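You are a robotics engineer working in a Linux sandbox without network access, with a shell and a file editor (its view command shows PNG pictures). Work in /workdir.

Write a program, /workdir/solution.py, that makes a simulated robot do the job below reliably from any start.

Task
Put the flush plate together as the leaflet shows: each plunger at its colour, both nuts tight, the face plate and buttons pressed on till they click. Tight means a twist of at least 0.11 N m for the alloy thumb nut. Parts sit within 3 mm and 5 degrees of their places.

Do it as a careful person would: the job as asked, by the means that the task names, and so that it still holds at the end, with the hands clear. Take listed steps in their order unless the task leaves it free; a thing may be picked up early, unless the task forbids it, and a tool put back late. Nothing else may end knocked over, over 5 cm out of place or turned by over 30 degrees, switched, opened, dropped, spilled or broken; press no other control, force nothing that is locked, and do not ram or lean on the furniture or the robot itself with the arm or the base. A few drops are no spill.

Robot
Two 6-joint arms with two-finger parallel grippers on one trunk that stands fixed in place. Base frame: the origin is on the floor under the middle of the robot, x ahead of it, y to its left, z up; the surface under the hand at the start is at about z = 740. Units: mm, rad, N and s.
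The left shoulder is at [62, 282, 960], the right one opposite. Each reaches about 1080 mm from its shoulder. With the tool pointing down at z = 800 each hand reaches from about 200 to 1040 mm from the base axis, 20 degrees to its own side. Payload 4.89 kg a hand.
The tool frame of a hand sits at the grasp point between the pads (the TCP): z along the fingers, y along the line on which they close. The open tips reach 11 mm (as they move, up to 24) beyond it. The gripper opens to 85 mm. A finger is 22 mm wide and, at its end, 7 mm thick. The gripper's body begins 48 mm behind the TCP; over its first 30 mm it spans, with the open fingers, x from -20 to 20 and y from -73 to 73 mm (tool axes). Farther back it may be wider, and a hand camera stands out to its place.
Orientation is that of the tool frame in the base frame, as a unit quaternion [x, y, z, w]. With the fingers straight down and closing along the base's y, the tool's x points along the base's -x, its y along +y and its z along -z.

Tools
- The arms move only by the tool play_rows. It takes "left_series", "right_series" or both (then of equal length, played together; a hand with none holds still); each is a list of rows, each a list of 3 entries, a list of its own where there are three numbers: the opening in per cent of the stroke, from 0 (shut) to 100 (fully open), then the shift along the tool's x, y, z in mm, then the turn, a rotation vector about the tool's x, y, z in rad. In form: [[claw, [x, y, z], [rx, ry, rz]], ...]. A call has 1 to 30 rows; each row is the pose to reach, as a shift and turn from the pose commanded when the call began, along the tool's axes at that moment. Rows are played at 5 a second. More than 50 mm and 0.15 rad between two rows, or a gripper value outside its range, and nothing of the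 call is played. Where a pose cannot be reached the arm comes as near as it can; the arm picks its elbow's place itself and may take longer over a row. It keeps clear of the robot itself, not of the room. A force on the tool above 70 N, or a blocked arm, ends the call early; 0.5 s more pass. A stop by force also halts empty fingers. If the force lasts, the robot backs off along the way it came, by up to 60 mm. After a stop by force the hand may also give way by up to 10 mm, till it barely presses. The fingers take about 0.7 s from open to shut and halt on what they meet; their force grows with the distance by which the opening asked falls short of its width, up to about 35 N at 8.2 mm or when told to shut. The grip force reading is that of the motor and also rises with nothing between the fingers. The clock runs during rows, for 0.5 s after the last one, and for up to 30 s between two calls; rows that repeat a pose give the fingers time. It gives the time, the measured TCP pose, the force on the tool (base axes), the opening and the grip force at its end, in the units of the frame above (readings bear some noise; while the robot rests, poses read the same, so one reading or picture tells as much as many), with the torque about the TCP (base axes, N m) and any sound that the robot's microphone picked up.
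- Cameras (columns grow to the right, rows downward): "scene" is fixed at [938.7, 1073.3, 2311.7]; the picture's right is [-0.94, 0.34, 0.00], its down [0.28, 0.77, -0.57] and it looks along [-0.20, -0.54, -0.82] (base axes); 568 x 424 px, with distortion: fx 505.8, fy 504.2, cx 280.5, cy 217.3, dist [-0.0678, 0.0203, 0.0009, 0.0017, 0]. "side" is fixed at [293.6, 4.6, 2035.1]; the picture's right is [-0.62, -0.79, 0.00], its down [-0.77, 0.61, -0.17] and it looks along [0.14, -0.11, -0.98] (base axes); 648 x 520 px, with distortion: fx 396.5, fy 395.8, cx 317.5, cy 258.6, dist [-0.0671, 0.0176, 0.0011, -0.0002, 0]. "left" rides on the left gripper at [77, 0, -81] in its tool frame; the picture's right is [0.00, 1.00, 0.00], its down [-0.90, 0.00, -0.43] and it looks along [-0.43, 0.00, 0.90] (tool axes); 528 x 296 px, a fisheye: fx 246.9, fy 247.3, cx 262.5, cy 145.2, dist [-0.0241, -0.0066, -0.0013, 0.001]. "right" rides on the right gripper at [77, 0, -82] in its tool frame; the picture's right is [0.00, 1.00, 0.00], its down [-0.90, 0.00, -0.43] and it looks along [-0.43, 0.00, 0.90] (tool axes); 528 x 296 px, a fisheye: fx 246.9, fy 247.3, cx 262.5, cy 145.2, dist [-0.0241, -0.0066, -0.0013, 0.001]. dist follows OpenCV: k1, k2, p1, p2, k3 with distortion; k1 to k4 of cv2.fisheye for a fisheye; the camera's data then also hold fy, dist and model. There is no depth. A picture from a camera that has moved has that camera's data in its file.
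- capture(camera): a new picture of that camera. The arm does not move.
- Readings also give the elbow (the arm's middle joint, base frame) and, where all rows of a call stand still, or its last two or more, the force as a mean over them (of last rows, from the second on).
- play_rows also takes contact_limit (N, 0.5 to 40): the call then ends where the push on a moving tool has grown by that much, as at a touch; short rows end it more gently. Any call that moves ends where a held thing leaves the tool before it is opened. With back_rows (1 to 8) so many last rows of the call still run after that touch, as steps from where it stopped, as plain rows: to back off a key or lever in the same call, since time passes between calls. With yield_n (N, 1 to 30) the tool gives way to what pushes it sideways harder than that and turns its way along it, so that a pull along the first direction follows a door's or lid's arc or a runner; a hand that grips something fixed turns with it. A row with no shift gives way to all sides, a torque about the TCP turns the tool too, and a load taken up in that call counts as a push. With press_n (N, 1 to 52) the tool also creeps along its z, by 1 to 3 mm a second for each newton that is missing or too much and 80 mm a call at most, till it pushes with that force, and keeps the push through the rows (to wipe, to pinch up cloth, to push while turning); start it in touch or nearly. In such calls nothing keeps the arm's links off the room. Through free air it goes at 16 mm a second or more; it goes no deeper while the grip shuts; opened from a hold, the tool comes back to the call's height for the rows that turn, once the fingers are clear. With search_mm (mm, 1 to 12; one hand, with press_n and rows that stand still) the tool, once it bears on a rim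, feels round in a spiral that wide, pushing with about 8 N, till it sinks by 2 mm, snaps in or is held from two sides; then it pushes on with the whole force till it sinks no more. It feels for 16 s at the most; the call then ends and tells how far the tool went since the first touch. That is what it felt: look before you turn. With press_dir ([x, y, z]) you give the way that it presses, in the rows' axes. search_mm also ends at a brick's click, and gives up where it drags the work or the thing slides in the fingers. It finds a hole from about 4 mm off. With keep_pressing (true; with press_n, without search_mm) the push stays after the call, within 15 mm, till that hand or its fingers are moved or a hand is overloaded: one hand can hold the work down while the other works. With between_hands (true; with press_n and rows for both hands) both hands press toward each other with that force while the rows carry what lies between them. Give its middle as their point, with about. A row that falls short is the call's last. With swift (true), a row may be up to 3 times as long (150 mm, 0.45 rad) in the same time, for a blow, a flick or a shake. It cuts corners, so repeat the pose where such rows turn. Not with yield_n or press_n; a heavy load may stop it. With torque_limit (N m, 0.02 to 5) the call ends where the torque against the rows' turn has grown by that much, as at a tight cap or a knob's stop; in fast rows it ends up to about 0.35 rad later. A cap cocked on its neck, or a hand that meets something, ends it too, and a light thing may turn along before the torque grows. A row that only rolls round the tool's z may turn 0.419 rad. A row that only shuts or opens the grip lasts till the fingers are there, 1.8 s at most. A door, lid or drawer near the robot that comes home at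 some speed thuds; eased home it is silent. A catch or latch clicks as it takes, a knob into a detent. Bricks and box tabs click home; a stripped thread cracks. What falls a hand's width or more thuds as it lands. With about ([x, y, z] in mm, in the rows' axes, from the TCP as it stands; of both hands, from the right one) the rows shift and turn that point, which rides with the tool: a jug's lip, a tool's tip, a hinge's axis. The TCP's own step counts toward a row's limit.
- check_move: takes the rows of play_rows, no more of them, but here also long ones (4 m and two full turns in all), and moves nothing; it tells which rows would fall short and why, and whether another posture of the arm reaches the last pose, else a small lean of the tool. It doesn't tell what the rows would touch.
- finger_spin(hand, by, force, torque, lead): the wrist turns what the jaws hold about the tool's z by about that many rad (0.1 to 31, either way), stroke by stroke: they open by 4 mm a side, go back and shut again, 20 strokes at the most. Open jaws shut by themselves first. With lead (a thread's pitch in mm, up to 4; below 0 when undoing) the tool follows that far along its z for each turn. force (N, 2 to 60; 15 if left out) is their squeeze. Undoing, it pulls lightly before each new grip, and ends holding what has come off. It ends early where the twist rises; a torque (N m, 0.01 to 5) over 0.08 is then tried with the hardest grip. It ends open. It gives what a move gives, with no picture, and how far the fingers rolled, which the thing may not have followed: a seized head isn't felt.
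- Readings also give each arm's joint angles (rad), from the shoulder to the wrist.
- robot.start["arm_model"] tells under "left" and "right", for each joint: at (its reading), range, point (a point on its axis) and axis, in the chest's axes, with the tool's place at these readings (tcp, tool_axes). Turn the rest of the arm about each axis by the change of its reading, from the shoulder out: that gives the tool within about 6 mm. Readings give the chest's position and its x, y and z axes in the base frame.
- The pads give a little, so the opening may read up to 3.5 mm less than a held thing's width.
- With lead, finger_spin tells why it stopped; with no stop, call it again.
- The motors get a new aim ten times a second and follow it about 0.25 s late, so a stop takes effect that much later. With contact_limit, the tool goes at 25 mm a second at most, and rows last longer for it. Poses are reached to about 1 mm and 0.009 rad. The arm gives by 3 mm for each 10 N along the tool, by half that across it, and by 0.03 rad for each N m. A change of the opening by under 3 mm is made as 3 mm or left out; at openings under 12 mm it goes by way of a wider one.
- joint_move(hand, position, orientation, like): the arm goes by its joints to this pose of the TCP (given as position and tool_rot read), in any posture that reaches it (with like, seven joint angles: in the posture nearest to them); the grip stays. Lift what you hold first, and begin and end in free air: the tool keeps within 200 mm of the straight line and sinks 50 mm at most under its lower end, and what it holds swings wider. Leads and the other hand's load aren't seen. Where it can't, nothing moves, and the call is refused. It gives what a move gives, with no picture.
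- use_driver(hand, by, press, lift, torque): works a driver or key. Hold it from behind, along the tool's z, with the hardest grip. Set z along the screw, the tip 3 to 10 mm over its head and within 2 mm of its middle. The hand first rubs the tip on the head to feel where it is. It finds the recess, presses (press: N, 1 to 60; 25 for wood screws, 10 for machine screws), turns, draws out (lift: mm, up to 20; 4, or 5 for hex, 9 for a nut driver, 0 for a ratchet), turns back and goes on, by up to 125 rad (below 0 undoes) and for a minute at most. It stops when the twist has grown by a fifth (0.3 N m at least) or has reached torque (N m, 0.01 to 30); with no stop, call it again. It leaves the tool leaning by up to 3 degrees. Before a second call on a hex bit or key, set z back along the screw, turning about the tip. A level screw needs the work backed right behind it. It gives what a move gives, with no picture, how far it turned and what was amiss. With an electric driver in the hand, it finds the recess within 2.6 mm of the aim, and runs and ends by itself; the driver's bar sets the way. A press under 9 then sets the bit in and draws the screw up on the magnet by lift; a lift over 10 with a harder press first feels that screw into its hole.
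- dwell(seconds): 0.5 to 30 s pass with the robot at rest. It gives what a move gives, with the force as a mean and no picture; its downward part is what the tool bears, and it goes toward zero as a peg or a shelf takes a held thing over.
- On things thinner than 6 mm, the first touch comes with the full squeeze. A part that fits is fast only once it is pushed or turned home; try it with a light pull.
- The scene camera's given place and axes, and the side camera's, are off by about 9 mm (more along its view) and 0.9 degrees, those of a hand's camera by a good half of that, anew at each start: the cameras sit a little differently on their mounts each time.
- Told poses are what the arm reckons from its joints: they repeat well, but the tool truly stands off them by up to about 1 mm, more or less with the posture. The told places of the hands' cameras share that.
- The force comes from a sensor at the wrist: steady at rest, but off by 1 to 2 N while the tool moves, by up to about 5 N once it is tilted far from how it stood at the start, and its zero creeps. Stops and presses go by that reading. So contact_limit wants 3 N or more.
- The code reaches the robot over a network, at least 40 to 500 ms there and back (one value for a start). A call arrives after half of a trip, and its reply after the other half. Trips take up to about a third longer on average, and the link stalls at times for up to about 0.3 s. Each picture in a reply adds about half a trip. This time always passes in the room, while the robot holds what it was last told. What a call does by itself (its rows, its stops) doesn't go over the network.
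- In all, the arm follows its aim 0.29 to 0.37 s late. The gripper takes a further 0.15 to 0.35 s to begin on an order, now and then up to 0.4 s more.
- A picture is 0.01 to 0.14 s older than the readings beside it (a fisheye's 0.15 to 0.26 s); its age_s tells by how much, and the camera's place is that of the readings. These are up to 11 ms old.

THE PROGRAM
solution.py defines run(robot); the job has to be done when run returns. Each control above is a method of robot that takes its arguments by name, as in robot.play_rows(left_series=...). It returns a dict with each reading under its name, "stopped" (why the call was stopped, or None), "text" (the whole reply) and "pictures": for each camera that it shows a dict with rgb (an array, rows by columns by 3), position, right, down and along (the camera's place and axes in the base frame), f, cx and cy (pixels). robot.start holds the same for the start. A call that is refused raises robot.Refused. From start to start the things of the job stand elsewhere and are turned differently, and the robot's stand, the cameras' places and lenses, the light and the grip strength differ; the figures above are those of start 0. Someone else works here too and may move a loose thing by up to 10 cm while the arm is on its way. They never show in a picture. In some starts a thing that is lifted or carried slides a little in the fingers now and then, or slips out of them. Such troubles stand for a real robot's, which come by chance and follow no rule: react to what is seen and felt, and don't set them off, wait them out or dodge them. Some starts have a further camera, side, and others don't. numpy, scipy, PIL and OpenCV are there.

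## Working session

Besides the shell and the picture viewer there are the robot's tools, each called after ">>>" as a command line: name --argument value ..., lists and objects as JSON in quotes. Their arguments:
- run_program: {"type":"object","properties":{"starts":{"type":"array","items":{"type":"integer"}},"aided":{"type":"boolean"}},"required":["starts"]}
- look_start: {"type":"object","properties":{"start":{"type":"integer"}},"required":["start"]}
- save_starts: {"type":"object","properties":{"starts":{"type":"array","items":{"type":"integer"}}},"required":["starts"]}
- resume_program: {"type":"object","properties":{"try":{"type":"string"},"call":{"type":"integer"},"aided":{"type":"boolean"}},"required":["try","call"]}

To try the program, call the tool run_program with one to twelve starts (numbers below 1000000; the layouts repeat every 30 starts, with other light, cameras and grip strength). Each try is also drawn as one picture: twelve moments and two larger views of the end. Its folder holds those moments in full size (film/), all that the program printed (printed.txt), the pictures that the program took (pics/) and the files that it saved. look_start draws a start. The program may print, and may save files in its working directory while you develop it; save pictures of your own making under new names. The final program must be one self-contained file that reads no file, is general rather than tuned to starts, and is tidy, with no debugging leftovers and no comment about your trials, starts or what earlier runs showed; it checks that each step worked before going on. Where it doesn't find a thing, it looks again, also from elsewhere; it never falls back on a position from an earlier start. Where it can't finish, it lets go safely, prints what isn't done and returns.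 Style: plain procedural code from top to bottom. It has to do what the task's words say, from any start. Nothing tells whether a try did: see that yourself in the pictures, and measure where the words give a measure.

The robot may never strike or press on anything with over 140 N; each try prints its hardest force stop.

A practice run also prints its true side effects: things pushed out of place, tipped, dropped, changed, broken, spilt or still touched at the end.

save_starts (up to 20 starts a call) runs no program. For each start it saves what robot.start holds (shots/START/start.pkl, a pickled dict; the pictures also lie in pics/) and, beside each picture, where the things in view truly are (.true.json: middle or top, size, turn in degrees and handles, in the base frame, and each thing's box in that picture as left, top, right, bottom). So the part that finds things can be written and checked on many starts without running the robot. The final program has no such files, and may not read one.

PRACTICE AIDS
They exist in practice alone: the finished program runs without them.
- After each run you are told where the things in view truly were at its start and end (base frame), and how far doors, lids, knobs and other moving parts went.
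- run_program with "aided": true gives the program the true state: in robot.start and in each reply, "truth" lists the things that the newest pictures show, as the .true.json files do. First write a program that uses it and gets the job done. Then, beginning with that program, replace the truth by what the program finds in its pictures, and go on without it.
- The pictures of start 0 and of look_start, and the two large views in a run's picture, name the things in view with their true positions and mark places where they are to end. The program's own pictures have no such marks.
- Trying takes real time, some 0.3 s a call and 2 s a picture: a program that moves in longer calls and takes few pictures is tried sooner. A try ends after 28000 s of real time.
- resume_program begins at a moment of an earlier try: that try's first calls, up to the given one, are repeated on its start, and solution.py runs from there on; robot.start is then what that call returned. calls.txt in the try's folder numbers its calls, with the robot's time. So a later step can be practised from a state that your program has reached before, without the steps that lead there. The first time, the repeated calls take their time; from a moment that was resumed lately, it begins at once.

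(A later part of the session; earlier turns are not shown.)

```bash
cd /workdir; cat src/f_job.py; cat src/d_plan.py
```

```text
# ---------------------------------------------------------------- putting the parts on the frame
# Seats are poses in the frame's axes. For each kind: how far above its seat it is held ready, how far above
# its seat it comes to rest before it is pressed or screwed home, and how much that height may be off.

def seat_at(x, z):
    return np.array([x, 0.0, z]), np.eye(3)


SEATS = {"spring": [seat_at(-45, 17), seat_at(45, 17)],
         "blue plunger": [seat_at(-45, 33)], "green plunger": [seat_at(45, 33)],
         "bar": [seat_at(0, 39)], "nut": [seat_at(-92, 48.5), seat_at(92, 48.5)], "plate": [seat_at(0, 53)],
         "large button": [seat_at(-45, 58)], "small button": [seat_at(45, 58)]}
APPROACH = {"spring": (28, 0, 3.5), "blue plunger": (24, 0, 3.5), "green plunger": (24, 0, 3.5), "bar": (28, 0, 3.5),
            "nut": (18, 4.5, 2.0), "plate": (17, 1.3, 2.8), "large button": (19, 1, 3.0), "small button": (19, 1, 3.0)}
NUDGES = [(0, 0), (0, 0)] + [(radius * np.cos(k * 2.4), radius * np.sin(k * 2.4))
                             for k, radius in enumerate(np.linspace(0.9, 2.4, 10))]


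def seating_tool(hand, kind, seat, held):
    """The tool pose that brings a held part to its seat with the least roll, if the hand gets there."""
    ways = [compose(state["frame"], (seat[0], yawed(way))) for way in ([0] if kind == "plate" else [0, np.pi])]
    tools = [compose(way, inverse(held)) for way in ways]
    tools = [tool for tool in tools if reachable(hand, raised(tool, APPROACH[kind][0]), 1)]
    return min(tools, key=lambda tool: abs(posture(hand, tool)["roll"]), default=None)


def sits_well(view):
    """Checks in a picture how the part sits in the fingers: False if it has slid too far to go on."""
    held = state["held"]
    kind, views = held["kind"], [past_fingers(view)]
    expected = compose(view["tool"], held["pose"])
    if kind in ROUND:
        seen = fit(views, SHAPES[kind], expected, [1.5, 0.2, 0.7, 0, 0.03, 0], (4, 3, 2, 1.5))
        return support(views, SHAPES[kind], seen) > 0.2 and length(seen[0] - expected[0]) < 2.0
    seen = fit(views, SHAPES[kind], expected, [2, 2, 1, 0.02, 0.02, 0.01], (8, 5, 3, 2, 1.5, 1.5))
    if support(views, SHAPES[kind], seen) < 0.4:
        return False
    held["pose"] = compose(inverse(view["tool"]), seen)
    return True


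def insert(hand, seat):
    """Lowers the held part onto its seat, feeling for the right depth; True if it rests there."""
    kind = state["held"]["kind"]
    ready, rest, leeway = APPROACH[kind]
    for attempt, nudge in enumerate(NUDGES):
        tool = seating_tool(hand, kind, seat, state["held"]["pose"])
        if tool is None or not attempt and not carry(hand, raised(tool, ready)):
            return False
        if attempt:
            move(hand, raised(tool, ready), step=8, rest=1)
        view = look(hand)
        if not holding(hand) or not sits_well(view):
            return False
        if kind != "plate" and not fix_frame([view]):
            state["stale"] = True
            return False
        tool = seating_tool(hand, kind, (seat[0] + [*nudge, 0], seat[1]), state["held"]["pose"]) or tool
        gap = lower(hand, raised(tool, rest), leeway + 1.5)
        if abs(gap) < leeway:
            return holding(hand)
    rise(hand, ready)
    return False


def touch_top(hand, seat, top, force):
    """Presses shut finger tips on a seated part with a force; tells how much higher its top is than it should be."""
    point = placed(state["frame"], seat[0] + (top + tip_depth(0)) * UP)
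    tool = point, levelled((point, measured(hand)[1] @ DOWN))[1] @ DOWN
    move(hand, raised(tool, 20))
    grip(hand, 0)
    gap = lower(hand, tool, 4 + force / 1.5, limit=force)
    rise(hand, 22)
    return gap


def press_home(hand, kind, seat):
    """Presses the plate or a button till it has clicked."""
    for force in (30, 40) if kind == "plate" else (18, 30):
        gap = touch_top(hand, seat, 6 if kind == "plate" else 10, force)
        if state["clicked"]:
            return abs(gap) < 3
    return False


def tighten(hand, seat):
    """Spins a nut down till the twist has risen, and feels that it is all the way down."""
    for _ in range(6):
        reply = note(state["robot"].finger_spin(hand=hand, by=31, force=20, torque=0.16, lead=0.8))
        state["opening"][hand], state["held"] = width(hand), None
        if "stopped:" in reply["text"]:
            break
        position, rotation = measured(hand)
        move(hand, (np.array([*placed(state["frame"], seat[0])[:2], position[2]]), rotation))
    rise(hand, 25)
    return "torque asked for" in reply["text"] and abs(touch_top(hand, seat, 5.5, 4)) < 2.2


def look_at_frame(hand, tool=None):
    """Measures the frame with this hand's camera, from the given tool pose as well."""
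    views = close_views(hand, state["frame"][0], 110, [-1.5, 1.5])
    if tool:
        travel(hand, raised(tool, 25), 100)
        views.append(look(hand))
    return fix_frame(views, (8, 5, 3, 2, 1.5, 1.5))


def mount(kind, seat):
    """Puts one part on the frame, righting it on the table first if need be."""
    hand = state["hand for"][kind]
    for _ in range(12):
        if state["stale"]:
            survey()
            state["stale"] = False
        if not frame_in_reach(state["frame"], 3):
            draw_frame_closer()
        if kind == "plate" and not look_at_frame(hand):
            state["stale"] = True
            continue
        thing = locate(kind)
        if thing is None:
            return False
        taker = hand_at(thing)
        upright = kind not in ROUND or tilt(thing["pose"]) < 0.01
        plans = straight_grasps(taker, thing) if upright else []
        direct = [plan for plan in plans if taker == hand and seating_tool(
            hand, kind, seat, squared(kind, compose(inverse(plan["tool"]), thing["pose"])))]
        plans = direct or plans or (leaning_grasps(taker, thing) if kind in ROUND else [])
        if not plans or not pick(taker, thing, plans[0]):
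            continue
        state["clicked"] = False
        if not direct:
            set_down(taker, plans[0]["attitude"])
        elif not insert(hand, seat):
            if holding(hand):
                set_down(hand)
        elif fasten(hand, kind, seat):
            state["mounted"].append((kind, seat))
            return True
        else:
            return False
    return False


def fasten(hand, kind, seat):
    if kind == "nut":
        return tighten(hand, seat)
    let_go(hand, GRIPS[kind]["leave"])
    return kind not in ("plate", *BUTTONS) or press_home(hand, kind, seat)


def frame_in_reach(frame, spare):
    """Whether each part's hand gets over its seats, with the frame standing so."""
    return all(posture(hand, upright_tool(hand, placed(frame, seat[0] + 48 * UP)))["stretch"] < 816 - spare
               for kind, hand in state["hand for"].items() if not is_mounted(kind) for seat in SEATS[kind])


def draw_frame_closer():
    """Slides the frame by a sleeve, along a free way, as little as it takes to bring its seats in reach."""
    frame = state["frame"]
    others, base = heights(state["things"], 4), placed(frame, block((-116, 116), (-77, 77), (0, 0), 6)[::2])
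    shifts = sorted(block((-150, 0), (-150, 150), (0, 0), 6)[::2], key=length)
    shift = next((shift for shift in shifts if frame_in_reach((frame[0] + shift, frame[1]), 12) and all(
        height_at(others, base + share * shift).max() <= state["table"] for share in (0.25, 0.5, 0.75, 1))), None)
    if shift is None or state["mounted"]:
        return
    grasps = [(hand, compose(frame, (np.array([x, 0, 9 + tip_depth(19)]), yawed(way) @ DOWN)))
              for hand in SIDE for x in (-45, 45) for way in (0, np.pi)]
    grasps = [(hand, tool) for hand, tool in grasps if reachable(hand, raised(tool, 30))]
    if grasps:
        hand, tool = max(grasps, key=lambda entry: entry[1][0] @ unit(shift) - abs(posture(*entry)["roll"]))
        take_over(hand)
        state["opening"][hand] = 38
        if travel(hand, raised(tool, 25)) and lower(hand, tool, 0, step=3.0) < 3:
            grip(hand, 0)
            move(hand, (measured(hand)[0] + shift, measured(hand)[1]), step=6)
            state["frame"] = frame[0] + (measured(hand)[0] - tool[0]) * [1, 1, 0], frame[1]
        let_go(hand, 38)
        state["stale"] = not look_at_frame(hand)


def get_bearings():
    """Surveys the table, calibrates both cameras on the frame and shares the parts out between the hands."""
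    for state["surveys"] in range(3):
        state["frame"] = None
        views = [view for hand in SIDE for view in views_from_above(hand)]
        if find_frame(views) and all(calibrate(hand) for hand in list(SIDE)[::-1]):
            take_stock(views)
            plates = [thing["pose"][0] for thing in state["things"] if thing["kind"] == "plate"]
            inner, outer = ("right", "left") if plates and plates[0][1] > state["frame"][0][1] else ("left", "right")
            state["hand for"] = {kind: outer if kind in ("plate", *BUTTONS) else inner for kind in SEATS}
            return True
    return False


def run(robot):
    begin(robot)
    steps = [(kind, seat) for kind, seats in SEATS.items() for seat in seats]
    try:
        if get_bearings():
            while steps and mount(*steps[0]):
                steps.pop(0)
    except robot.Refused as refusal:
        print("The robot refused a move:", refusal)
    for hand in SIDE:
        park(hand)
    if steps:
        print("Not done:", ", ".join(kind for kind, _ in steps))


# ---------------------------------------------------------------- planning grasps
# For each part: its width between the pads, the openings to take it and to let it go, where the finger tips go
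# along its axis, where the pads may touch it, and the tilts at which it may be set down, with a price for each.
# From a small tilt it falls upright; a large one is a stop on the way.

def side(low, high):
    return np.outer(np.linspace(low, high, int(high - low)), UP)


STEM = {"width": 14.0, "take": 40, "leave": 26, "tips": 4.0, "touch": side(3, 23), "rests": {0: 0, 1.17: 1.5}}
KNOB = {"tips": 2.5, "touch": side(-9, 9), "rests": {0: 0, 0.2: 0.5, 0.42: 1.5}}
GRIPS = {
    "spring": {"width": 26.4, "take": 45, "leave": 38, "tips": -3.0, "touch": side(-12, 12),
               "rests": {0: 0, 0.17: 0.5, 0.35: 1.5}},
    "blue plunger": STEM,
    "green plunger": STEM,
    "nut": {"width": 19.6, "take": 35, "leave": 30, "tips": -3.0, "touch": side(-5.5, 5.5),
            "rests": {0: 0, 0.25: 0.3, 0.5: 0.9, np.pi / 2: 1.5}},
    "large button": {"width": 58.0, "take": 74, "leave": 68, **KNOB},
    "small button": {"width": 41.6, "take": 58, "leave": 52, **KNOB},
    "bar": {"width": 32.0, "take": 50, "leave": 44, "tips": -2.2},
    "plate": {"width": 37.6, "take": 60, "leave": 46, "tips": -3.5},
}
BY_THE_ENDS = {"spring": {"width": 26.0, "take": 44, "leave": 38, "touch": ring(0, 0, 12, 0)[0][::2], "rests": {}},
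               "nut": {"width": 11.0, "take": 28, "leave": 22, "touch": ring(0, 0, 7, 0)[0], "rests": {}}}
MOST_LEAN = 0.97


def hand_points(grasp):
    """Points on the hand, and where its pads sweep, as it takes a part; in the tool frame."""
    tip = tip_depth(grasp["width"])
    pad = block((-11, 11), (grasp["width"] / 2, grasp["take"] / 2 + 7.5), (tip - 15, tip), 5.5)
    return np.concatenate([pad, pad * [1, -1, 1], np.concatenate(finger_pieces(grasp["take"])[2:])[::13],
                           block((-60, 40), (-40, 40), (-110, -66), 30), block((66, 100), (-17, 17), (-112, -74), 40)])


def room(height_map, cloud):
    """The least gap between a cloud of points and what is under it."""
    return np.min(cloud[..., 2] - height_at(height_map, cloud), axis=-1)


def crowding(height_map, cloud):
    return np.mean(cloud[..., 2] < height_at(height_map, cloud) + 1, axis=-1)


def arm_fits(hand, pose, height_map, spare=1.0):
    wrists = posture(hand, pose)["wrists"][:, None] + block((-50, 50), (-50, 50), (-62, -62), 50)
    return reachable(hand, pose, spare) and room(height_map, wrists.reshape(-1, 3)) > 20


def straight_grasps(hand, thing):
    """Grasps along an upright part's axis, the cheapest first."""
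    kind, pose = thing["kind"], thing["pose"]
    grasp, points = GRIPS[kind], hand_points(GRIPS[kind])
    tight, loose = (heights(all_but(thing), margin) for margin in (1, 6))
    headings = {"bar": [0, np.pi], "plate": [-np.pi / 2, np.pi / 2]}.get(kind, np.arange(24) * np.pi / 12)
    shifts = {"bar": [0, -12, 12, -24, 24], "plate": [3.9]}.get(kind, [0])
    outward = unit(np.cross(pose[0] - state["shoulder"][hand], UP))
    found = []
    for heading, shift, lean, lift in product(headings, shifts, [0] if kind in ROUND else [0, 0.06, 0.12], [0, 1, 2]):
        rotation = turn(lean * outward) @ pose[1] @ yawed(heading) @ DOWN
        tips = placed(pose, [shift, 0, grasp["tips"] + lift + 15 * lean])
        tool = tips - tip_depth(grasp["width"]) * rotation[:, 2], rotation
        cloud = placed(tool, points)
        if room(tight, cloud) > 0.8 and arm_fits(hand, tool, loose):
            price = (30 * lean + lift + abs(shift) / 25 + 20 * crowding(loose, cloud)
                     + 0.3 * abs(posture(hand, tool)["roll"]))
            found.append({"price": price, "tool": tool, "grasp": grasp, "attitude": levelled(pose)[1]})
    return sorted(found, key=lambda plan: plan["price"])


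def pad_cover(grasp, middles, attitude):
    """How many millimetres of a part lie on the pads, for places of its middle in the tool frame."""
    def inside(offsets):
        points = middles[:, None] + offsets
        return np.minimum(11 - np.abs(points[..., 0]), 18 - np.abs(points[..., 2] - tip_depth(grasp["width"]) + 18))

    covered = np.clip(inside(grasp["touch"] @ attitude.T) / 3.5, 0, 1).sum(axis=1)
    collar = np.outer(np.linspace(-14, 14, 15), np.cross(attitude[:, 2], [0, 1, 0]))
    return covered * (inside(collar).max(axis=1) < -3) if grasp is STEM else covered


def leaning_grasps(hand, thing):
    """Grasps of a round part however it lies, each with the attitude to set it down in, the cheapest first."""
    kind, (middle, attitude) = thing["kind"], thing["pose"]
    tight, loose = (heights(all_but(thing), margin) for margin in (1, 6))
    axis = attitude[:, 2]
    ways = [(GRIPS[kind], way * unit(np.cross(UP, axis))) for way in (1, -1)]
    if abs(axis[2]) > 0.998:
        ways = [(GRIPS[kind], yawed(k * np.pi / 6)[:, 1]) for k in range(12)]
    if abs(axis[2]) < 0.2 and kind in BY_THE_ENDS:
        ways += [(BY_THE_ENDS[kind], way * unit(axis * [1, 1, 0])) for way in (1, -1)]
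    found = []
    for grasp, closing in ways:
        points, tip = hand_points(grasp), tip_depth(grasp["width"])
        places = block((-24, 24), (0, 0), (tip - 16, tip + 20), 1.5)[::2]
        now = np.arctan2(np.cross(UP, axis) @ closing, axis[2])
        changes = {0: 3.0, **{wrapped(way * rest - now): price for rest, price in grasp["rests"].items()
                              for way in (1, -1) if rest == 0 or rest < abs(now) - 0.15}}
        for lean in np.linspace(-MOST_LEAN, MOST_LEAN, 23 if len(ways) < 5 or axis[2] < 0 else 3):
            rotation = turn(lean * closing) @ np.c_[np.cross(UP, closing), closing, -UP]
            covered = pad_cover(grasp, places, rotation.T @ attitude)
            middles, covered = places[covered > 2.5], covered[covered > 2.5]
            around = points - middles[:, None]
            cloud = middle + around @ rotation.T
            prices = (8 / covered + 0.01 * np.abs(middles[:, 0]) + price_of_gap(room(tight, cloud) + 0.4)
                      + 8 * crowding(loose, cloud))
            for change, price in changes.items():
                if abs(lean + change) <= MOST_LEAN and len(middles):
                    righting = turn(change * closing)
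                    gap = standing_height(kind, righting @ attitude) + np.min(around @ (righting @ rotation)[2], axis=1)
                    total = prices + price_of_gap(gap) + price + lean ** 2 + (lean + change) ** 2
                    tool = middle - rotation @ middles[total.argmin()], rotation
                    if np.isfinite(total.min()) and arm_fits(hand, tool, loose):
                        found.append({"price": total.min(), "tool": tool, "grasp": grasp,
                                      "attitude": righting @ attitude})
    return sorted(found, key=lambda plan: plan["price"])


def price_of_gap(gap):
    return np.where(gap > 1.2, 0.3 * np.maximum(3.5 - gap, 0), np.inf)


def free_place(hand, attitude):
    """A tool pose that sets the held part down in an attitude on a level, free spot in its usual hand's reach."""
    held = state["held"]
    kind, points, usual = held["kind"], hand_points(held["grasp"]), state["hand for"][held["kind"]]
    others = heights(all_but())
    highest, lowest = (spread(others, np.ones((57, 57), np.uint8)) for spread in (cv2.dilate, cv2.erode))
    loose = cv2.dilate(others, np.ones((21, 21), np.uint8))
    spots = block((450, 780), (-480, 480), (0, 0), 15)[::2]
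    for spot in sorted(spots, key=lambda spot: length((spot - measured(hand)[0])[:2])):
        level = float(height_at(highest, spot))
        found = []
        if level <= min(height_at(lowest, spot), state["table"] + 10):
            for heading in np.arange(16) * np.pi / 8:
                there = spot + (level + standing_height(kind, attitude)) * UP, yawed(heading) @ attitude
                under, tool = np.concatenate(clouds(kind, there)), compose(there, inverse(held["pose"]))
                if (np.all(height_at(highest, under) == height_at(lowest, under))
                        and room(loose, placed(tool, points)) > -1 and arm_fits(hand, tool, loose, 30)
                        and reachable(usual, upright_tool(usual, spot + (level + 100) * UP), 20)):
                    arm = posture(hand, tool)
                    found.append((abs(abs(arm["roll"]) - 0.8) + arm["sideways"] - arm["wrists"][:, 2].min() / 50, tool))
        if found:
            return min(found, key=lambda entry: entry[0])[1]
    return held["taken at"]
```

```bash
cd /workdir; cat src/c_survey.py; cat devhooks.py; cat build.py
```

```text
# ---------------------------------------------------------------- the table from above

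CORNER = np.array([200.0, -720.0])
EXTENT = np.array([960, 1460])


def table_grid(height, spacing):
    x, y = np.indices((EXTENT / spacing).astype(int)) * spacing
    return np.dstack([x + CORNER[0], y + CORNER[1], np.full(x.shape, state["table"] + height)])


def from_above(views, pictures, height, spacing):
    """Blends pictures taken from the views into one map of a level plane; the sharper view counts more."""
    grid = table_grid(height, spacing)
    total, weights = 0.0, 0.0
    for view, picture in zip(views, pictures):
        places = pixels(view, grid)
        sight = eye(view)[0] - grid
        weight = sampled(view["clear"], places) * (sight[..., 2] / 300 * (9e4 / np.sum(sight ** 2, axis=2)) ** 1.5) ** 2
        total = total + weight * sampled(picture, places)
        weights = weights + weight
    return (total / (weights + 0.002)).astype(np.float32)


def colour_sign(view, kind):
    """How much each pixel has the colour of a kind of thing, from -1 to 1."""
    red, green, blue = np.moveaxis(cv2.GaussianBlur(view["image"], (0, 0), 0.7) / view["wood"], 2, 0)
    bright = (red + green + blue) / 3
    cool = (blue - red) / (blue + red + 0.12)
    leafy = (green - np.maximum(red, blue)) / (green + 0.15)
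    grey = (cool - 0.09) / 0.06
    signs = {"frame": lambda: np.minimum(grey, (0.66 - bright) / 0.12),
             "board": lambda: np.where((bright > 1.05) | (cool < -0.25), 0, np.minimum(grey, (bright - 0.35) / 0.2)),
             "plate": lambda: np.minimum(grey + 0.5, (bright - 1.0) / 0.15),
             "bar": lambda: (-cool - 0.16) / 0.1,
             "blue": lambda: (cool - 0.43) / 0.08,
             "green": lambda: (leafy - 0.12) / 0.06}
    return np.clip(signs[kind](), -1, 1).astype(np.float32)


def peaks(values, spacing, apart, count):
    """The highest points of a map, as value and place."""
    tops = np.argwhere((values == ndimage.maximum_filter(values, int(2 * apart / spacing) + 1)) & (values > 0))
    found = []
    for top in sorted(tops, key=lambda cell: -values[tuple(cell)])[:8 * count]:
        if all(length(CORNER + spacing * top - place) > apart for _, place in found):
            found.append((float(values[tuple(top)]), CORNER + spacing * top))
    return found[:count]


def rectangles(views, kind, middle, count):
    """Level poses where a rectangle of the kind's size and colour stands out, the best first."""
    half_x, half_y, _, top = SHAPES[kind]["boxes"][0]
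    spacing = 4.0
    sign = from_above(views, [colour_sign(view, kind) for view in views], middle + top, spacing)
    reach = int(np.hypot(half_x + 20, half_y + 20) / spacing)
    offsets = np.moveaxis(np.indices((2 * reach + 1,) * 2) - reach, 0, 2) * spacing
    angles = np.arange(0, np.pi, np.pi / 60)
    scores = []
    for angle in angles:
        beyond = np.max(np.abs(offsets @ yawed(angle)[:2, :2]) - [half_x, half_y], axis=2)
        inside, around = beyond < -1, (beyond > 2) & (beyond < 16)
        kernel = (inside / inside.sum() - around / around.sum()).astype(np.float32)
        scores.append(cv2.filter2D(sign, -1, kernel, borderType=cv2.BORDER_CONSTANT) / 2)
    best = np.argmax(scores, axis=0)
    return [(score, (np.array([*place, state["table"] + middle]),
                     yawed(angles[best[tuple(((place - CORNER) / spacing).astype(int))]])))
            for score, place in peaks(np.max(scores, axis=0), spacing, 100, count)]


def oddness(view, size):
    """How far each pixel's colour is from all that runs on beyond it: high in spots, low along edges."""
    shrink = 9 / size
    image = cv2.resize(view["image"] / view["wood"], None, fx=shrink, fy=shrink, interpolation=cv2.INTER_AREA)
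    image = np.log(image + 0.15).astype(np.float32)
    image += 1.5 * (image - image.mean(axis=2, keepdims=True))
    lines, columns = image.shape[:2]
    padded = cv2.copyMakeBorder(image, 20, 20, 20, 20, cv2.BORDER_REPLICATE)
    least = np.inf
    for angle in np.arange(32) * np.pi / 16:
        apart = [np.linalg.norm(image - cv2.getRectSubPix(padded, (columns, lines), (
            (columns + 39) / 2 + step * np.cos(angle), (lines + 39) / 2 + step * np.sin(angle))), axis=2)
            for step in (8, 12, 16)]
        least = np.minimum(least, sum(apart) / 3)
    return cv2.resize(np.clip(least - 0.04, 0, 0.3), view["clear"].shape[::-1])


def find_rectangle(views, kind, middle):
    """The best fit of the frame, bar or plate, tried both ways round, and how sure it is."""
    found = [(0.0, None)]
    for score, (position, rotation) in rectangles(views, kind, middle, 2):
        for way in (0, np.pi) if score > 0.4 else ():
            pose = position, rotation @ yawed(way)
            pose = fit(views, SHAPES[kind], pose, [6, 6, 4, 0, 0, 0.05], (5, 3, 2, 1.5))
            sure = support(views, SHAPES[kind], pose)
            if kind == "frame":
                sure += 0.1 * sum(colour_at(views, colour, placed(pose, [x, y, z]), 8)
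                                  for colour, (x, y, _, z, _) in DOTS.items())
            found.append((min(score, 0.7) + sure, pose))
    return max(found, key=lambda entry: entry[0])[1]


def colour_at(views, colour, point, radius):
    """How much of a colour the views show about a point, from 0 to 1."""
    disc = point + block((-radius, radius), (-radius, radius), (0, 0), radius / 4)
    shares = [np.mean(sampled(colour_sign(view, colour), pixels(view, disc)[None]) > 0)
              for view in best_views(views, point, 3)]
    return min(1.0, 3 * max(shares, default=0.0))


def best_views(views, point, count):
    """The nearest of the views that show a point clearly."""
    about = point + block((-12, 12), (-12, 12), (0, 0), 12)
    showing = [view for view in views if sampled(view["clear"], pixels(view, about)[None]).mean() > 0.6]
    return sorted(showing, key=lambda view: length(eye(view)[0] - point))[:count]


def find_leaflet(views):
    """The front edge of the leaning leaflet: its x and the range of its y."""
    white = from_above(views, [colour_sign(view, "plate") for view in views], 5, 4.0) > -0.4
    grid = table_grid(0, 4.0)
    for thing in state["things"]:
        if thing["kind"] == "plate":
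            white &= np.max(np.abs(placed(inverse(thing["pose"]), grid)[..., :2]) - [122, 82.5], axis=2) > 15
    white &= (grid[..., 0] > state["frame"][0][0] + 60) & (np.abs(grid[..., 1] - state["frame"][0][1]) < 400)
    labels, count = ndimage.label(ndimage.binary_opening(ndimage.binary_closing(white, iterations=2), iterations=3))
    sizes = np.bincount(labels.ravel())[1:]
    if not count or sizes.max() < 300:
        return None
    cells = grid[labels == sizes.argmax() + 1]
    front = np.percentile(cells[:, 0], 1)
    near = cells[cells[:, 0] < front + 50, 1]
    return front, near.min(), near.max()


# ---------------------------------------------------------------- what stands where

SMALL = ["spring", "nut", "holder"]
BUTTONS = ["large button", "small button"]
ROUND = {"spring": 13, "nut": 10, "holder": 14, "small button": 21, "large button": 29,
         "blue plunger": 23, "green plunger": 23}


def mounted():
    return [{"kind": kind, "pose": compose(state["frame"], seat)} for kind, seat in state["mounted"]]


def is_mounted(kind):
    return any(kind == name for name, _ in state["mounted"])


def heights(things, margin=0):
    """A map of the heights above the table in 1 mm cells, each thing widened by a margin."""
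    found = np.zeros(EXTENT, np.float32)
    if state["leaflet"]:
        front, right, left = state["leaflet"]
        slope = np.clip(1.4 * (np.arange(EXTENT[0]) + CORNER[0] - front + 20), 0, 275)
        found[:, max(0, int(right - CORNER[1]) - 20):int(left - CORNER[1]) + 20] = slope[:, None]
    solids = [cloud for thing in things for cloud in clouds(thing["kind"], thing["pose"])]
    for cloud in sorted(solids, key=lambda cloud: cloud[:, 2].max()):
        corners = cv2.convexHull(np.round(cloud[:, 1::-1] - CORNER[::-1]).astype(np.int32))
        cv2.fillConvexPoly(found, corners, float(cloud[:, 2].max() - state["table"]))
    return cv2.dilate(found, cv2.getStructuringElement(cv2.MORPH_ELLIPSE, (2 * margin + 1,) * 2))


def all_but(thing=None):
    frame = {"kind": "frame", "pose": state["frame"]}
    return [other for other in state["things"] if other is not thing] + [frame] + mounted()


def height_at(height_map, points):
    cells = np.clip(points[..., :2] - CORNER + 0.5, 0, EXTENT - 1).astype(int)
    return state["table"] + height_map[cells[..., 0], cells[..., 1]]


def ground():
    """The heights of all that a small part may lie on."""
    return heights([thing for thing in all_but() if thing["kind"] not in ROUND])


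def examine(views, floor, place, kind, close):
    """The likeliest pose of a round part near a place, in any way that it may lie, and how sure that is."""
    shape, big = SHAPES[kind], "button" in kind
    under = height_at(floor, place + block((-1, 1), (-1, 1), (0, 0), 0.15)[:, :2] * (0.8 * ROUND[kind] + 4))
    span = 12 if "plunger" in kind else 8
    shifts = block((-span, span), (-span, span), (0, min(np.ptp(under), 60)), 1.7 if close and not big else 2.6)
    most_tilt = 0 if kind == "holder" else np.pi / 2 if kind == "spring" or big else np.pi
    tries = []
    for axis in directions(np.pi / 14 if close else np.pi / 6, most_tilt):
        rotation = swing(UP, axis)
        start = np.array([*place, under.min() + standing_height(kind, rotation)]), rotation
        tries.append(best_shift(views, shape, start, shifts))
    tries = tries[:1] + sorted(tries[1:], key=lambda entry: -entry[0])[:7 if close else 2]
    poses = [fit(views, shape, pose, [3, 3, 3 if close else 1, 0.2, 0.2, 0]) for _, pose in tries]
    sure, pose = max(((support(views, shape, pose) - 0.03 * (tilt(pose) > 0.15), pose) for pose in poses),
                     key=lambda entry: entry[0])
    if tilt(pose) < (0.2 if np.ptp(under) < 2 else 0.07):
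        pose = fit(views, shape, levelled(pose), [2, 2, 2, 0, 0, 0])
    return sure, pose


def classified(views, floor, place, kinds, close):
    """The thing at a place, with how well each of the kinds fits there."""
    fits = {kind: examine(views, floor, place, kind, close) for kind in kinds}
    kind = max(fits, key=lambda name: fits[name][0] - 0.14 * (name == "nut"))
    return {"kind": kind, "pose": fits[kind][1], "likeness": {name: entry[0] for name, entry in fits.items()}}


def blanked(view):
    """The view without the edges of the frame, the bar, the plate and what is mounted."""
    spots = [(x, y, radius, z, z) for x, y, radius, z, _ in DOTS.values()]
    holes = [(x, y, radius, -6, z) for x, y, radius, z, _ in SHAPES["plate"]["circles"]]
    known = [placed(state["frame"], piece) for piece in pieces("frame")[1:] + drums(spots)]
    for thing in mounted() + [thing for thing in state["things"] if thing["kind"] in ("bar", "plate")]:
        edges = walls(123, 83.5, -6, 6) + drums(holes) if thing["kind"] == "plate" else pieces(thing["kind"])
        known += [placed(thing["pose"], piece) for piece in edges]
    return without(view, known)


def hands_for(point):
    """The hands that can reach down to a point, the nearer one first."""
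    far = {hand: length((point - state["shoulder"][hand])[:2]) for hand in SIDE}
    return [hand for hand in sorted(SIDE, key=far.get) if 230 < far[hand] < 975]


def round_things(views):
    """Things that may be loose round parts, the surest first."""
    floor = ground()
    open_table = (heights([])[::2, ::2] < 20) & (np.abs(table_grid(0, 2.0)[..., 1]) < 640)
    open_table = cv2.erode(open_table.astype(np.uint8), np.ones((15, 15), np.uint8))
    odd = from_above(views, [oddness(view, 14) for view in views], 16, 2.0)
    searches = [(from_above(views, [np.maximum(colour_sign(view, colour), 0) for view in views], 25, 2.0),
                 6, 0.2, [colour + " plunger"]) for colour in DOTS]
    searches += [(odd, 14, 0.1, BUTTONS), (odd, 5, 0.12, SMALL)]
    found = []
    for values, size, least, kinds in searches:
        for value, place in peaks(cv2.GaussianBlur(values, (0, 0), size / 2) * open_table, 2.0, 18, 40):
            point = np.array([*place, state["table"] + 16])
            taken = any(length(thing["pose"][0][:2] - place) < 15 for _, thing in found if "plunger" in thing["kind"])
            showing = best_views(views, point, 3)
            if value > least and not taken and len(showing) > 1 and hands_for(point):
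                thing = classified(showing, floor, place, kinds, False)
                thing["likeness"] = {kind: sure * min(1.0, value / (2 * least))
                                     for kind, sure in thing["likeness"].items()}
                if thing["likeness"][thing["kind"]] > (0.3 if kinds is BUTTONS else 0.2):
                    found.append((thing["likeness"][thing["kind"]] + (len(kinds) == 1), thing))
    things = []
    for _, thing in sorted(found, key=lambda entry: -entry[0]):
        if all(length(thing["pose"][0] - other["pose"][0]) > 4 + max(ROUND[thing["kind"]], ROUND[other["kind"]])
               for other in things):
            things.append(thing)
    return things


def take_stock(views):
    """Lists the boards and the loose parts that pictures from above show."""
    things = state["things"] = []
    for score, pose in rectangles(views, "board", 0, 2):
        if score > 0.38:
            things.append({"kind": "board", "likeness": {},
                           "pose": fit(views, SHAPES["board"], pose, [5, 5, 0, 0, 0, 0.04], (4, 2, 1.5))})
    for kind, middle in (("plate", 13), ("bar", 11)):
        pose = None if is_mounted(kind) else find_rectangle(views, kind, middle)
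        if pose:
            things.append({"kind": kind, "pose": pose, "likeness": {kind: 1.0}})
    state["leaflet"] = state["leaflet"] or find_leaflet(views)
    things += round_things([with_edges(blanked(view), 0.8) for view in views])


# ================================================================ development logging
import pickle, sys, time, traceback, copy
np.set_printoptions(precision=1, suppress=True, linewidth=200)
DEV = {"truth": [], "n": 0, "depth": 0, "log": None, "calls": 0, "notes": []}
def LOG(*a):
    DEV["log"].write(f"{state['reading']['clock']:7.1f} c{DEV['calls']:<4}" + "  " * DEV["depth"] + " ".join(str(x) for x in a) + "\n"); DEV["log"].flush()
def kind_of(name):
    for k, n in (('spring','spring'),('blue','blue plunger'),('green','green plunger'),('nut','nut'),('large','large button'),('small','small button'),('bar','bar'),('face','plate'),('board','board'),('frame','frame')):
        if k in name: return n
def near_truth(kind, p):
    T = [t for t in DEV["truth"] if kind_of(t["name"]) == kind]
    if not T: return ""
    t = min(T, key=lambda t: length(p - t["centre"]))
    return f"[est-true {np.round(p - t['centre'], 1)} tilt {t['tilt']} yaw {t['yaw']:.0f}]"
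def P(pose):
    return f"{np.round(pose[0],1)} tilt {np.degrees(tilt(pose)):.1f} yaw {np.degrees(np.arctan2(pose[1][1,0],pose[1][0,0])):.1f}"
def TH(t): return f"{t['kind']} {P(t['pose'])} { {k: round(v, 2) for k, v in t['likeness'].items()} } {near_truth(t['kind'], t['pose'][0])}"
class Spy:
    def __init__(s, r): s.r = r; s.start = r.start; s.Refused = r.Refused
    def __getattr__(s, name):
        def call(**kw):
            reply = getattr(s.r, name)(**kw); DEV["calls"] += 1
            if reply.get("truth"): DEV["truth"] = reply["truth"]
            extra = [l for l in reply["text"].split("\n") if not l.startswith(("left_", "right_", "chest", "clock", "left joints", "right joints", "taken"))]
            if extra: LOG("~", name, [e[:110] for e in extra], {k: v for k, v in kw.items() if "series" not in k})
            return reply
        return call
def hook(name, before=None, after=None, keep=False):
    f = globals()[name]
    def g(*a, **k):
        if keep:
            pickle.dump({x: y for x, y in state.items() if x not in ("robot", "reading")}, open(f"state{DEV['calls']:04d}.pkl", "wb"))
        m = before(*a, **k) if before else None
        if before: LOG(">", name, m); DEV["depth"] += 1
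        t0 = time.process_time()
        try: r = f(*a, **k)
        finally:
            if before: DEV["depth"] -= 1
        if after:
            m = after(r, *a, **k)
            if m is not None: LOG("<", name, m, f"cpu {time.process_time() - t0:.0f}" if time.process_time() - t0 > 5 else "")
        return r
    globals()[name] = g
_look = look
def look(hand):
    v = _look(hand); DEV["n"] += 1
    who = sys._getframe(1).f_code.co_name
    DEV["view"] = f"v{DEV['calls']:04d}_{who}.pkl"
    pickle.dump({"view": {**{k: x for k, x in v.items() if k not in ("clear", "image")}, "png": cv2.imencode(".jpg", v["image"].astype(np.uint8), [1, 98, cv2.IMWRITE_JPEG_SAMPLING_FACTOR, cv2.IMWRITE_JPEG_SAMPLING_FACTOR_444])[1]},
                 "truth": DEV["truth"], "state": {k: state.get(k) for k in ("mount", "frame", "held", "mounted", "things", "leaflet")}}, open(DEV["view"], "wb"))
    return v
_support = support
def support(*a):
    DEV["support"] = _support(*a); return DEV["support"]
_fit = fit
def fit(views, shape, pose, *a, **k):
    r = _fit(views, shape, pose, *a, **k); DEV["fit"] = (pose, r); return r
def FIT():
    d = compose(inverse(DEV["fit"][0]), DEV["fit"][1])
    return f"support {DEV['support']:.2f} shift {np.round(d[0], 2).tolist()} turn {np.round(np.degrees(turn_vector(d[1])), 2).tolist()}"
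def bad(r, name):
    if not r: DEV["notes"].append(name)
    return r
def frame_text():
    f = state["frame"]; return f"{P(f)} {near_truth('frame', f[0] + 27 * UP)}"
def stock(r, *a):
    for t in state["things"]: LOG("    ", TH(t))
    return f"leaflet {state['leaflet'] and np.round(state['leaflet'])}"
def lowered(r, hand, goal, *a, **k):
    d = compose(inverse(goal), measured(hand))
    return f"gap {r:.1f} off {np.round((measured(hand)[0] - goal[0])[:2], 2).tolist()} turn {np.round(np.degrees(turn_vector(d[1])), 2).tolist()} F {state['reading'][hand + '_ft_force']} w {width(hand)}"
def plan_text(r, *a):
    return f"{len(r)} " + (f"price {r[0]['price']:.2f} lean {np.degrees(np.arcsin(r[0]['tool'][1][2,0])):.0f} rest {np.degrees(angle_between(r[0]['attitude'][:,2], UP)):.0f} width {r[0]['grasp']['width']}" if r else "")
def held_text(view):
    h = state["held"]; return near_truth(h["kind"], compose(view["tool"], h["pose"])[0])
hook("mount", lambda k, s: (k, s[0]), lambda r, *a: r, keep=True)
hook("calibrate", None, lambda r, h: f"{h} {r} support {DEV['support']:.2f} {frame_text()} mount {np.round(state['mount'][h][0], 1)} {np.round(np.degrees(turn_vector(state['mount'][h][1])), 2).tolist()}")
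hook("take_stock", None, stock)
hook("survey", lambda: DEV["notes"].append("survey"), None)
hook("inspect", None, lambda r, t, w: TH(t))
hook("fix_frame", None, lambda r, *a: f"{bad(r, 'fix_frame')} {FIT()} {frame_text()}")
hook("straight_grasps", None, plan_text)
hook("leaning_grasps", None, plan_text)
hook("pick", lambda h, t, p: (h, t["kind"], DEV["calls"]), lambda r, h, t, p: f"{bad(r, 'pick')} w {width(h)} {FIT()}")
hook("lower", None, lowered)
hook("travel", None, lambda r, h, g, *a: None if r else f"FAILED {bad(r, 'travel')} {h} goal {P(g)} at {P(measured(h))}")
hook("sits_well", None, lambda r, v: f"{bad(r, 'slid')} {FIT()} {held_text(v)} {DEV['view']}")
hook("insert", lambda h, s: "", lambda r, *a: bad(r, "insert"))
hook("set_down", lambda *a: DEV["notes"].append("set_down " + state["held"]["kind"]), lambda r, *a: "")
hook("tighten", lambda *a: "", lambda r, *a: bad(r, "tighten"))
hook("press_home", lambda *a: "", lambda r, *a: bad(r, "press"))
hook("draw_frame_closer", lambda: frame_text(), lambda r: frame_text())
_run = run
def run(robot):
    DEV["log"] = open("log.txt", "w")
    try:
        if RESUME:
            _begin, saved = begin, pickle.loads(RESUME)
            state.update(saved, robot=Spy(robot), reading=robot.start)
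            steps = [(kind, seat) for kind, seats in SEATS.items() for seat in seats][len(state["mounted"]):]
            while steps and mount(*steps[0]): steps.pop(0)
            for hand in SIDE: park(hand)
        else:
            _run(Spy(robot))
    except Exception:
        print(traceback.format_exc()[-1500:])
    print("clock", state["reading"]["clock"], "calls", DEV["calls"], "pictures", DEV["n"], "mounted", len(state["mounted"]), DEV["notes"])
import glob,sys
s=''.join(open(f).read() for f in sorted(glob.glob('/workdir/src/[a-y]_*.py')))
mode=sys.argv[1] if len(sys.argv)>1 else 'dev'
if mode!='final':
    s+=open('/workdir/devhooks.py').read()
    s+='RESUME = %r\n'%(open(sys.argv[2],'rb').read() if len(sys.argv)>2 and sys.argv[2].endswith('.pkl') else None)
    for f in sys.argv[2:]:
        if f.endswith('.py'): s+='\n'+open(f).read()
compile(s,'solution.py','exec'); open('/workdir/solution.py','w').write(s); print(mode,len(s.splitlines()),'lines')
```

```bash
cd /workdir; cat src/b_vision.py
```

```text
def eye(view, mount=None):
    offset, twist = mount or state["mount"][view["hand"]]
    return view["tool"][0] + view["told"] @ offset, view["told"] @ twist


def pixels(view, points, mount=None):
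    position, axes = eye(view, mount)
    local = (points - position) @ axes
    radius = np.hypot(local[..., 0], local[..., 1]) + 1e-9
    angle = np.minimum(np.arctan2(radius, local[..., 2]), 1.6)
    bent = angle * np.polyval([*view["dist"][::-1], 1.0], angle * angle)
    return view["middle"] + view["focal"] * local[..., :2] * (bent / radius)[..., None]


def sampled(image, places):
    places = places.astype(np.float32)
    return cv2.remap(image, places[..., 0], places[..., 1], cv2.INTER_LINEAR)


def block(x, y, z, spacing):
    return np.array(np.meshgrid(*[np.linspace(a, b, 2 + int(abs(b - a) / spacing)) for a, b in (x, y, z)])
                    ).reshape(3, -1).T


def finger_pieces(opening):
    """Pads and links of both fingers as convex clouds of points in the tool frame."""
    inner, tip = opening / 2, tip_depth(opening)
    sections = [(11, (inner, tip), (inner + 7.5, tip), (inner, tip - 38), (inner + 8, tip - 38), 2.5),
                (14, (inner + 5, tip - 19), (inner + 10, tip - 19), (inner + 2, tip - 46), (inner + 29, tip - 46), 5),
                (20, (inner + 1, tip - 40), (inner + 27, tip - 44), (6, -78), (72, -70), 7)]
    pieces = []
    for half, a, b, c, d, spacing in sections:
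        x, s, t = block((-half, half), (0, 22), (0, 38), spacing).T / np.array([[1], [22], [38]])
        y, z = np.array([a, b, c, d]).T @ [(1 - s) * (1 - t), s * (1 - t), (1 - s) * t, s * t]
        pieces += [np.c_[x, y, z], np.c_[x, -y, z]]
    return pieces


def without(view, clouds, margin=2):
    """The view with the convex clouds of points blanked out."""
    hidden = np.zeros(view["clear"].shape, np.uint8)
    for cloud in clouds:
        cv2.fillConvexPoly(hidden, cv2.convexHull(np.round(pixels(view, cloud)).astype(np.int32)), 1)
    hidden = cv2.dilate(hidden, np.ones((2 * margin + 1,) * 2, np.uint8))
    return {**view, "clear": view["clear"] * (1 - hidden)}


def past_fingers(view, margin=2):
    return without(view, [placed(view["tool"], piece) for piece in finger_pieces(view["opening"])], margin)


def prepared(view):
    """Adds to a view which pixels lie within the lens's circle, and the colour of the wood in it."""
    image = view["image"]
    lines, columns = np.indices(image.shape[:2])
    lit = cv2.blur(image.max(axis=2), (3, 3)) > 9
    lit |= np.hypot(columns - view["middle"][0], lines - view["middle"][1]) < view["focal"][0]
    clear = cv2.erode(lit.astype(np.uint8), np.ones((7, 7), np.uint8), borderValue=0)
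    warmth = (image[..., 0] - image[..., 2]) / (image[..., 0] + image[..., 2] + 20)
    wood = np.median(image[warmth >= min(0.11, np.percentile(warmth, 90))], axis=0)
    return {**view, "clear": clear, "wood": np.maximum(wood, 20)}


# ---------------------------------------------------------------- shapes
# A shape is given about its middle. Cylinders: x, y, radius, bottom, top. Boxes: half length, half width,
# bottom, top. Circles (holes and dots): x, y, radius, z, and whether they face up or down.

POSTS = [(x, y, 5.9, 4.0, 54.5) for x in (-100, 100) for y in (-62, 62)]
STUDS = [(x, 0, radius, 4.0, top) for x in (-92, 92) for radius, top in ((8.0, 35.0), (2.5, 53.5))]
SLEEVES = [(x, 0, 9.7, 4.0, 22.0) for x in (-45, 45)]
DOTS = {"blue": (-45, -52, 8.0, 5.0, 1), "green": (45, -52, 8.0, 5.0, 1)}
PLUNGER = {"cylinders": [(0, 0, 6.0, -23.0, -1.6), (0, 0, 15.0, -1.6, 1.0), (0, 0, 6.9, 1.0, 22.5)]}
SHAPES = {
    "spring": {"cylinders": [(0, 0, 12.75, -12.0, 12.0)],
               "circles": [(0, 0, 11.0, 12.6, 1), (0, 0, 11.0, -12.6, -1)]},
    "blue plunger": PLUNGER,
    "green plunger": PLUNGER,
    "nut": {"cylinders": [(0, 0, 9.8, -5.5, 5.5)], "circles": [(0, 0, 2.6, 5.5, 1), (0, 0, 3.8, -5.5, -1)]},
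    "large button": {"cylinders": [(0, 0, 28.7, -9.5, 9.1)]},
    "small button": {"cylinders": [(0, 0, 20.7, -9.5, 9.1)]},
    "holder": {"cylinders": [(0, 0, 14.0, -10.0, 10.0)], "circles": [(0, 0, 6.7, 10.0, 1)]},
    "bar": {"boxes": [(104.0, 16.0, -3.7, 3.8)],
            "circles": [(x, 0, r, 3.8, 1) for x, r in ((-92, 2.9), (-45, 7.6), (45, 7.6), (92, 2.9))]},
    "plate": {"boxes": [(122.0, 82.5, 1.5, 6.0)], "circles": [(-45, 0, 29.5, 6.0, 1), (45, 0, 21.5, 6.0, 1)]},
    "board": {"boxes": [(132.0, 147.0, 8.9, 9.0)]},
    "frame": {"boxes": [(116.0, 76.9, 0.0, 16.0)], "cylinders": POSTS + SLEEVES,
              "circles": [*DOTS.values(), (-45, 0, 6.5, 22.0, 1), (45, 0, 6.5, 22.0, 1)]},
}


def ring(x, y, radius, z):
    count = int(np.clip(3.5 * radius, 16, 56))
    angle = (np.arange(count) + 0.5) * 2 * np.pi / count
    out = np.c_[np.cos(angle), np.sin(angle), np.zeros(count)]
    return radius * out + [x, y, z], out[:, [1, 0, 2]] * [-1, 1, 0], out


def stroke(a, b, spacing):
    count = max(1, int(length(b - a) / spacing))
    return a + np.outer((np.arange(count) + 0.5) / count, b - a), np.tile(unit(b - a), (count, 1))


def outline(shape, viewpoint):
    """Points and directions of the edges that are seen from a viewpoint, all in the shape's frame."""
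    edges = []
    for x, y, radius, bottom, top in shape.get("cylinders", []):
        for z, facing in ((top, 1), (bottom, -1)):
            points, along, out = ring(x, y, radius, z)
            seen = (np.sum((viewpoint - points) * out, axis=1) > 0) | (facing * (viewpoint[2] - z) > 0)
            edges.append((points[seen], along[seen]))
        away = viewpoint[:2] - [x, y]
        if length(away) > 1.5 * radius:
            for angle in np.arctan2(away[1], away[0]) + np.arccos(radius / length(away)) * np.array([-1, 1]):
                foot = np.array([x + radius * np.cos(angle), y + radius * np.sin(angle), bottom])
                edges.append(stroke(foot, foot + (top - bottom) * UP, 2.5))
    for x, y, radius, z, facing in shape.get("circles", []):
        if facing * unit(viewpoint - [x, y, z])[2] > 0.25:
            edges.append(ring(x, y, radius, z)[:2])
    for half_x, half_y, bottom, top in shape.get("boxes", []):
        corners = np.array([[1, -1, 0], [1, 1, 0], [-1, 1, 0], [-1, -1, 0]]) * [half_x, half_y, 0]
        for a, b in zip(corners, np.roll(corners, -1, axis=0)):
            edges.append(stroke(a + top * UP, b + top * UP, 5.0))
            if unit(viewpoint - a) @ unit(a + b) > 0 and top - bottom > 1:
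                edges.append(stroke(a + bottom * UP, b + bottom * UP, 5.0))
    points, along = (np.concatenate(part) for part in zip(*edges))
    sight = viewpoint - points
    seen = np.ones(len(points), bool)
    for x, y, radius, bottom, top in shape.get("cylinders", []):
        ends = np.sort((np.array([[bottom + 0.2], [top - 0.2]]) - points[:, 2]) / (sight[:, 2] + 1e-9), axis=0)
        offset = points[:, :2] - [x, y]
        nearest = -np.sum(offset * sight[:, :2], axis=1) / (np.sum(sight[:, :2] ** 2, axis=1) + 1e-9)
        nearest = np.clip(nearest, np.maximum(ends[0], 0), np.maximum(ends[1], 0))
        seen &= (ends[1] < 0) | (np.linalg.norm(offset + nearest[:, None] * sight[:, :2], axis=1) > radius - 0.3)
    return points[seen], along[seen]


def drums(cylinders):
    return [np.concatenate([ring(x, y, radius, z)[0] for z in ends]) for x, y, radius, *ends in cylinders]


def walls(half_x, half_y, *ends):
    return [wall for side in (-1, 1) for wall in (
        block((-half_x, half_x), (side * (half_y - 3), side * half_y), ends, 20),
        block((side * (half_x - 3), side * half_x), (-half_y, half_y), ends, 20))]


def pieces(kind):
    """The room that a thing takes up, as convex clouds of points in its own frame."""
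    if kind == "frame":
        return [block((-116, 116), (-77, 77), (0, 4), 20)] + walls(116, 77, 0, 16) + drums(POSTS + STUDS + SLEEVES)
    boxes = {"bar": (104, 16, -4, 4), "plate": (122, 82.5, -6, 6), "board": (135, 150, 0, 9)}
    if kind in boxes:
        half_x, half_y, *ends = boxes[kind]
        return [block((-half_x, half_x), (-half_y, half_y), ends, 10)]
    return drums(SHAPES[kind]["cylinders"])


def clouds(kind, pose):
    return [placed(pose, piece) for piece in pieces(kind)]


# ---------------------------------------------------------------- fitting shapes to pictures

def drawn(view, shape, pose):
    """A shape's edge points in its own frame and in the picture, with their normals there."""
    points, along = outline(shape, placed(inverse(pose), eye(view)[0]))
    places = pixels(view, placed(pose, points))
    along = pixels(view, placed(pose, points + 0.1 * along)) - places
    along /= np.linalg.norm(along, axis=1, keepdims=True) + 1e-12
    return points, places, along[:, ::-1] * [1, -1]


def edges_near(view, shape, pose, reach):
    """Looks for an edge within reach (pixels) across each point of the outline."""
    points, places, normals = drawn(view, shape, pose)
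    seen = sampled(view["clear"], places[None])[0] > 0
    points, places, normals = points[seen], places[seen], normals[seen]
    if not seen.any():
        return points, places, normals, np.zeros(0), np.zeros(0)
    steps = np.arange(-reach - 1.25, reach + 1.3, 0.25)
    lines = places[:, None] + steps[:, None] * normals[:, None]
    along = normals[:, None, ::-1] * [1, -1]
    profile = sum(sampled(view["image"], lines + k * along) for k in (-0.8, 0, 0.8)) / 3
    slope = np.linalg.norm(profile[:, 6:] - profile[:, :-6], axis=2)
    steps = steps[5:-5]
    before, here, after = slope[:, :-4], slope[:, 2:-2], slope[:, 4:]
    peaks = here * ((here >= slope[:, 1:-3]) & (here >= slope[:, 3:-1]))
    best = np.arange(len(points)), np.argmax(peaks * (1 - 0.5 * (steps / reach) ** 2), axis=1)
    bend = np.minimum(before[best] - 2 * here[best] + after[best], -1e-3)
    offset = steps[best[1]] + np.clip(0.25 * (before[best] - after[best]) / bend, -0.25, 0.25)
    contrast = peaks[best] / (np.linalg.norm(profile, axis=2).mean(axis=1) + 100)
    return points, places + offset[:, None] * normals, normals, contrast ** 2 / (contrast ** 2 + 0.06 ** 2), offset


def support(views, shape, pose):
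    """The share of the visible outline that lies on edges."""
    found = [edges_near(view, shape, pose, 2.0)[3:] for view in views]
    strength, offset = (np.concatenate(part) for part in zip(*found))
    return float(np.sum(strength * np.exp(-offset ** 2 / 1.5)) / (len(offset) + 5))


def fit(views, shape, pose, slack, reaches=(3.0, 2.0, 1.5, 1.5), calibrate=False):
    """Moves a shape onto the edges in the views, within a slack of shift and turn along its own axes.

    With calibrate, the place of the camera on its hand is adjusted together with it."""
    hand = views[0]["hand"]
    mount = state["mount"][hand]
    scale = np.array([*slack, *([8.0] * 3 + [0.02] * 3 if calibrate else [0.0] * 6)])
    free = np.flatnonzero(scale)
    change = np.zeros(12)

    def changed(values):
        d = values * scale
        camera = (mount[0] + d[6:9], mount[1] @ turn(d[9:])) if calibrate else None
        return compose(pose, (d[:3], turn(d[3:6]))), camera

    def misses(values):
        there, camera = changed(values)
        return np.concatenate([np.sum((pixels(view, placed(there, points), camera) - places) * normals, axis=1)
                               for view, (points, places, normals, _, _) in zip(views, found)])

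    for reach in reaches:
        found = [edges_near(view, shape, changed(change)[0], reach) for view in views]
        strength = np.concatenate([edges[3] for edges in found])
        miss = misses(change)
        slopes = np.array([misses(change + 1e-3 * np.eye(12)[k]) - miss for k in free]).T / 1e-3
        step = np.zeros(len(free))
        for _ in range(5):
            weights = strength / (1 + ((miss + slopes @ step) / (0.35 * reach)) ** 2)
            step = -np.linalg.solve(slopes.T * weights @ slopes + np.eye(len(free)),
                                    slopes.T @ (weights * miss) + change[free])
        change[free] += step
        state["mount"][hand] = changed(change)[1] or mount
    return changed(change)[0]


def with_edges(view, blur):
    """Adds to a view, for eight directions, how surely an edge runs across that direction at each pixel."""
    image = cv2.GaussianBlur(view["image"], (0, 0), 0.6)
    level = np.linalg.norm(image, axis=2) + 100
    dx, dy = (cv2.Sobel(image, cv2.CV_32F, *order, scale=1 / 8) for order in ((1, 0), (0, 1)))
    slopes = [np.linalg.norm(np.cos(a) * dx + np.sin(a) * dy, axis=2) / level for a in np.arange(8) * np.pi / 8]
    maps = []
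    for k in range(8):
        excess = np.maximum(slopes[k] - 1.3 * slopes[k - 4], 0) ** 2
        sure = np.where(view["clear"] > 0, excess / (excess + 0.03 ** 2), 0.15).astype(np.float32)
        maps.append(cv2.GaussianBlur(sure, (0, 0), blur))
    return {**view, "edges": np.array(maps)}


def directions(spacing, most_tilt):
    """Straight up and rings of tilted directions about it."""
    found = []
    for tilt in np.arange(0, most_tilt + 1e-6, spacing):
        count = max(1, int(round(2 * np.pi * np.sin(tilt) / spacing)))
        found += [yawed(2 * np.pi * k / count) @ [np.sin(tilt), 0, np.cos(tilt)] for k in range(count)]
    return found


def best_shift(views, shape, pose, shifts):
    """The shift of the pose that lays its outline best on edges, and how well."""
    total = np.zeros(len(shifts))
    for view in views:
        sure = view["edges"]
        _, places, normals = drawn(view, shape, pose)
        every = 1 + len(places) // 70
        places, normals = places[::every], normals[::every]
        moved = pixels(view, pose[0] + shifts) - pixels(view, pose[0])
        column, line = (np.clip(places[:, k] + moved[:, k, None] + 0.5, 0, sure.shape[2 - k] - 1).astype(int)
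                        for k in range(2))
        heading = np.round(np.arctan2(normals[:, 1], normals[:, 0]) * 8 / np.pi).astype(int) % 8
        total += sure[heading, line, column].mean(axis=1)
    return total.max() / len(views), (pose[0] + shifts[total.argmax()], pose[1])


def standing_height(kind, rotation):
    """How high a thing's middle is above what it rests on."""
    return -float(np.min(np.concatenate(pieces(kind)) @ rotation[2]))


def tilt(pose):
    return angle_between(pose[1][:, 2], UP)


def levelled(pose):
    return pose[0], swing(pose[1][:, 2], UP) @ pose[1]
```

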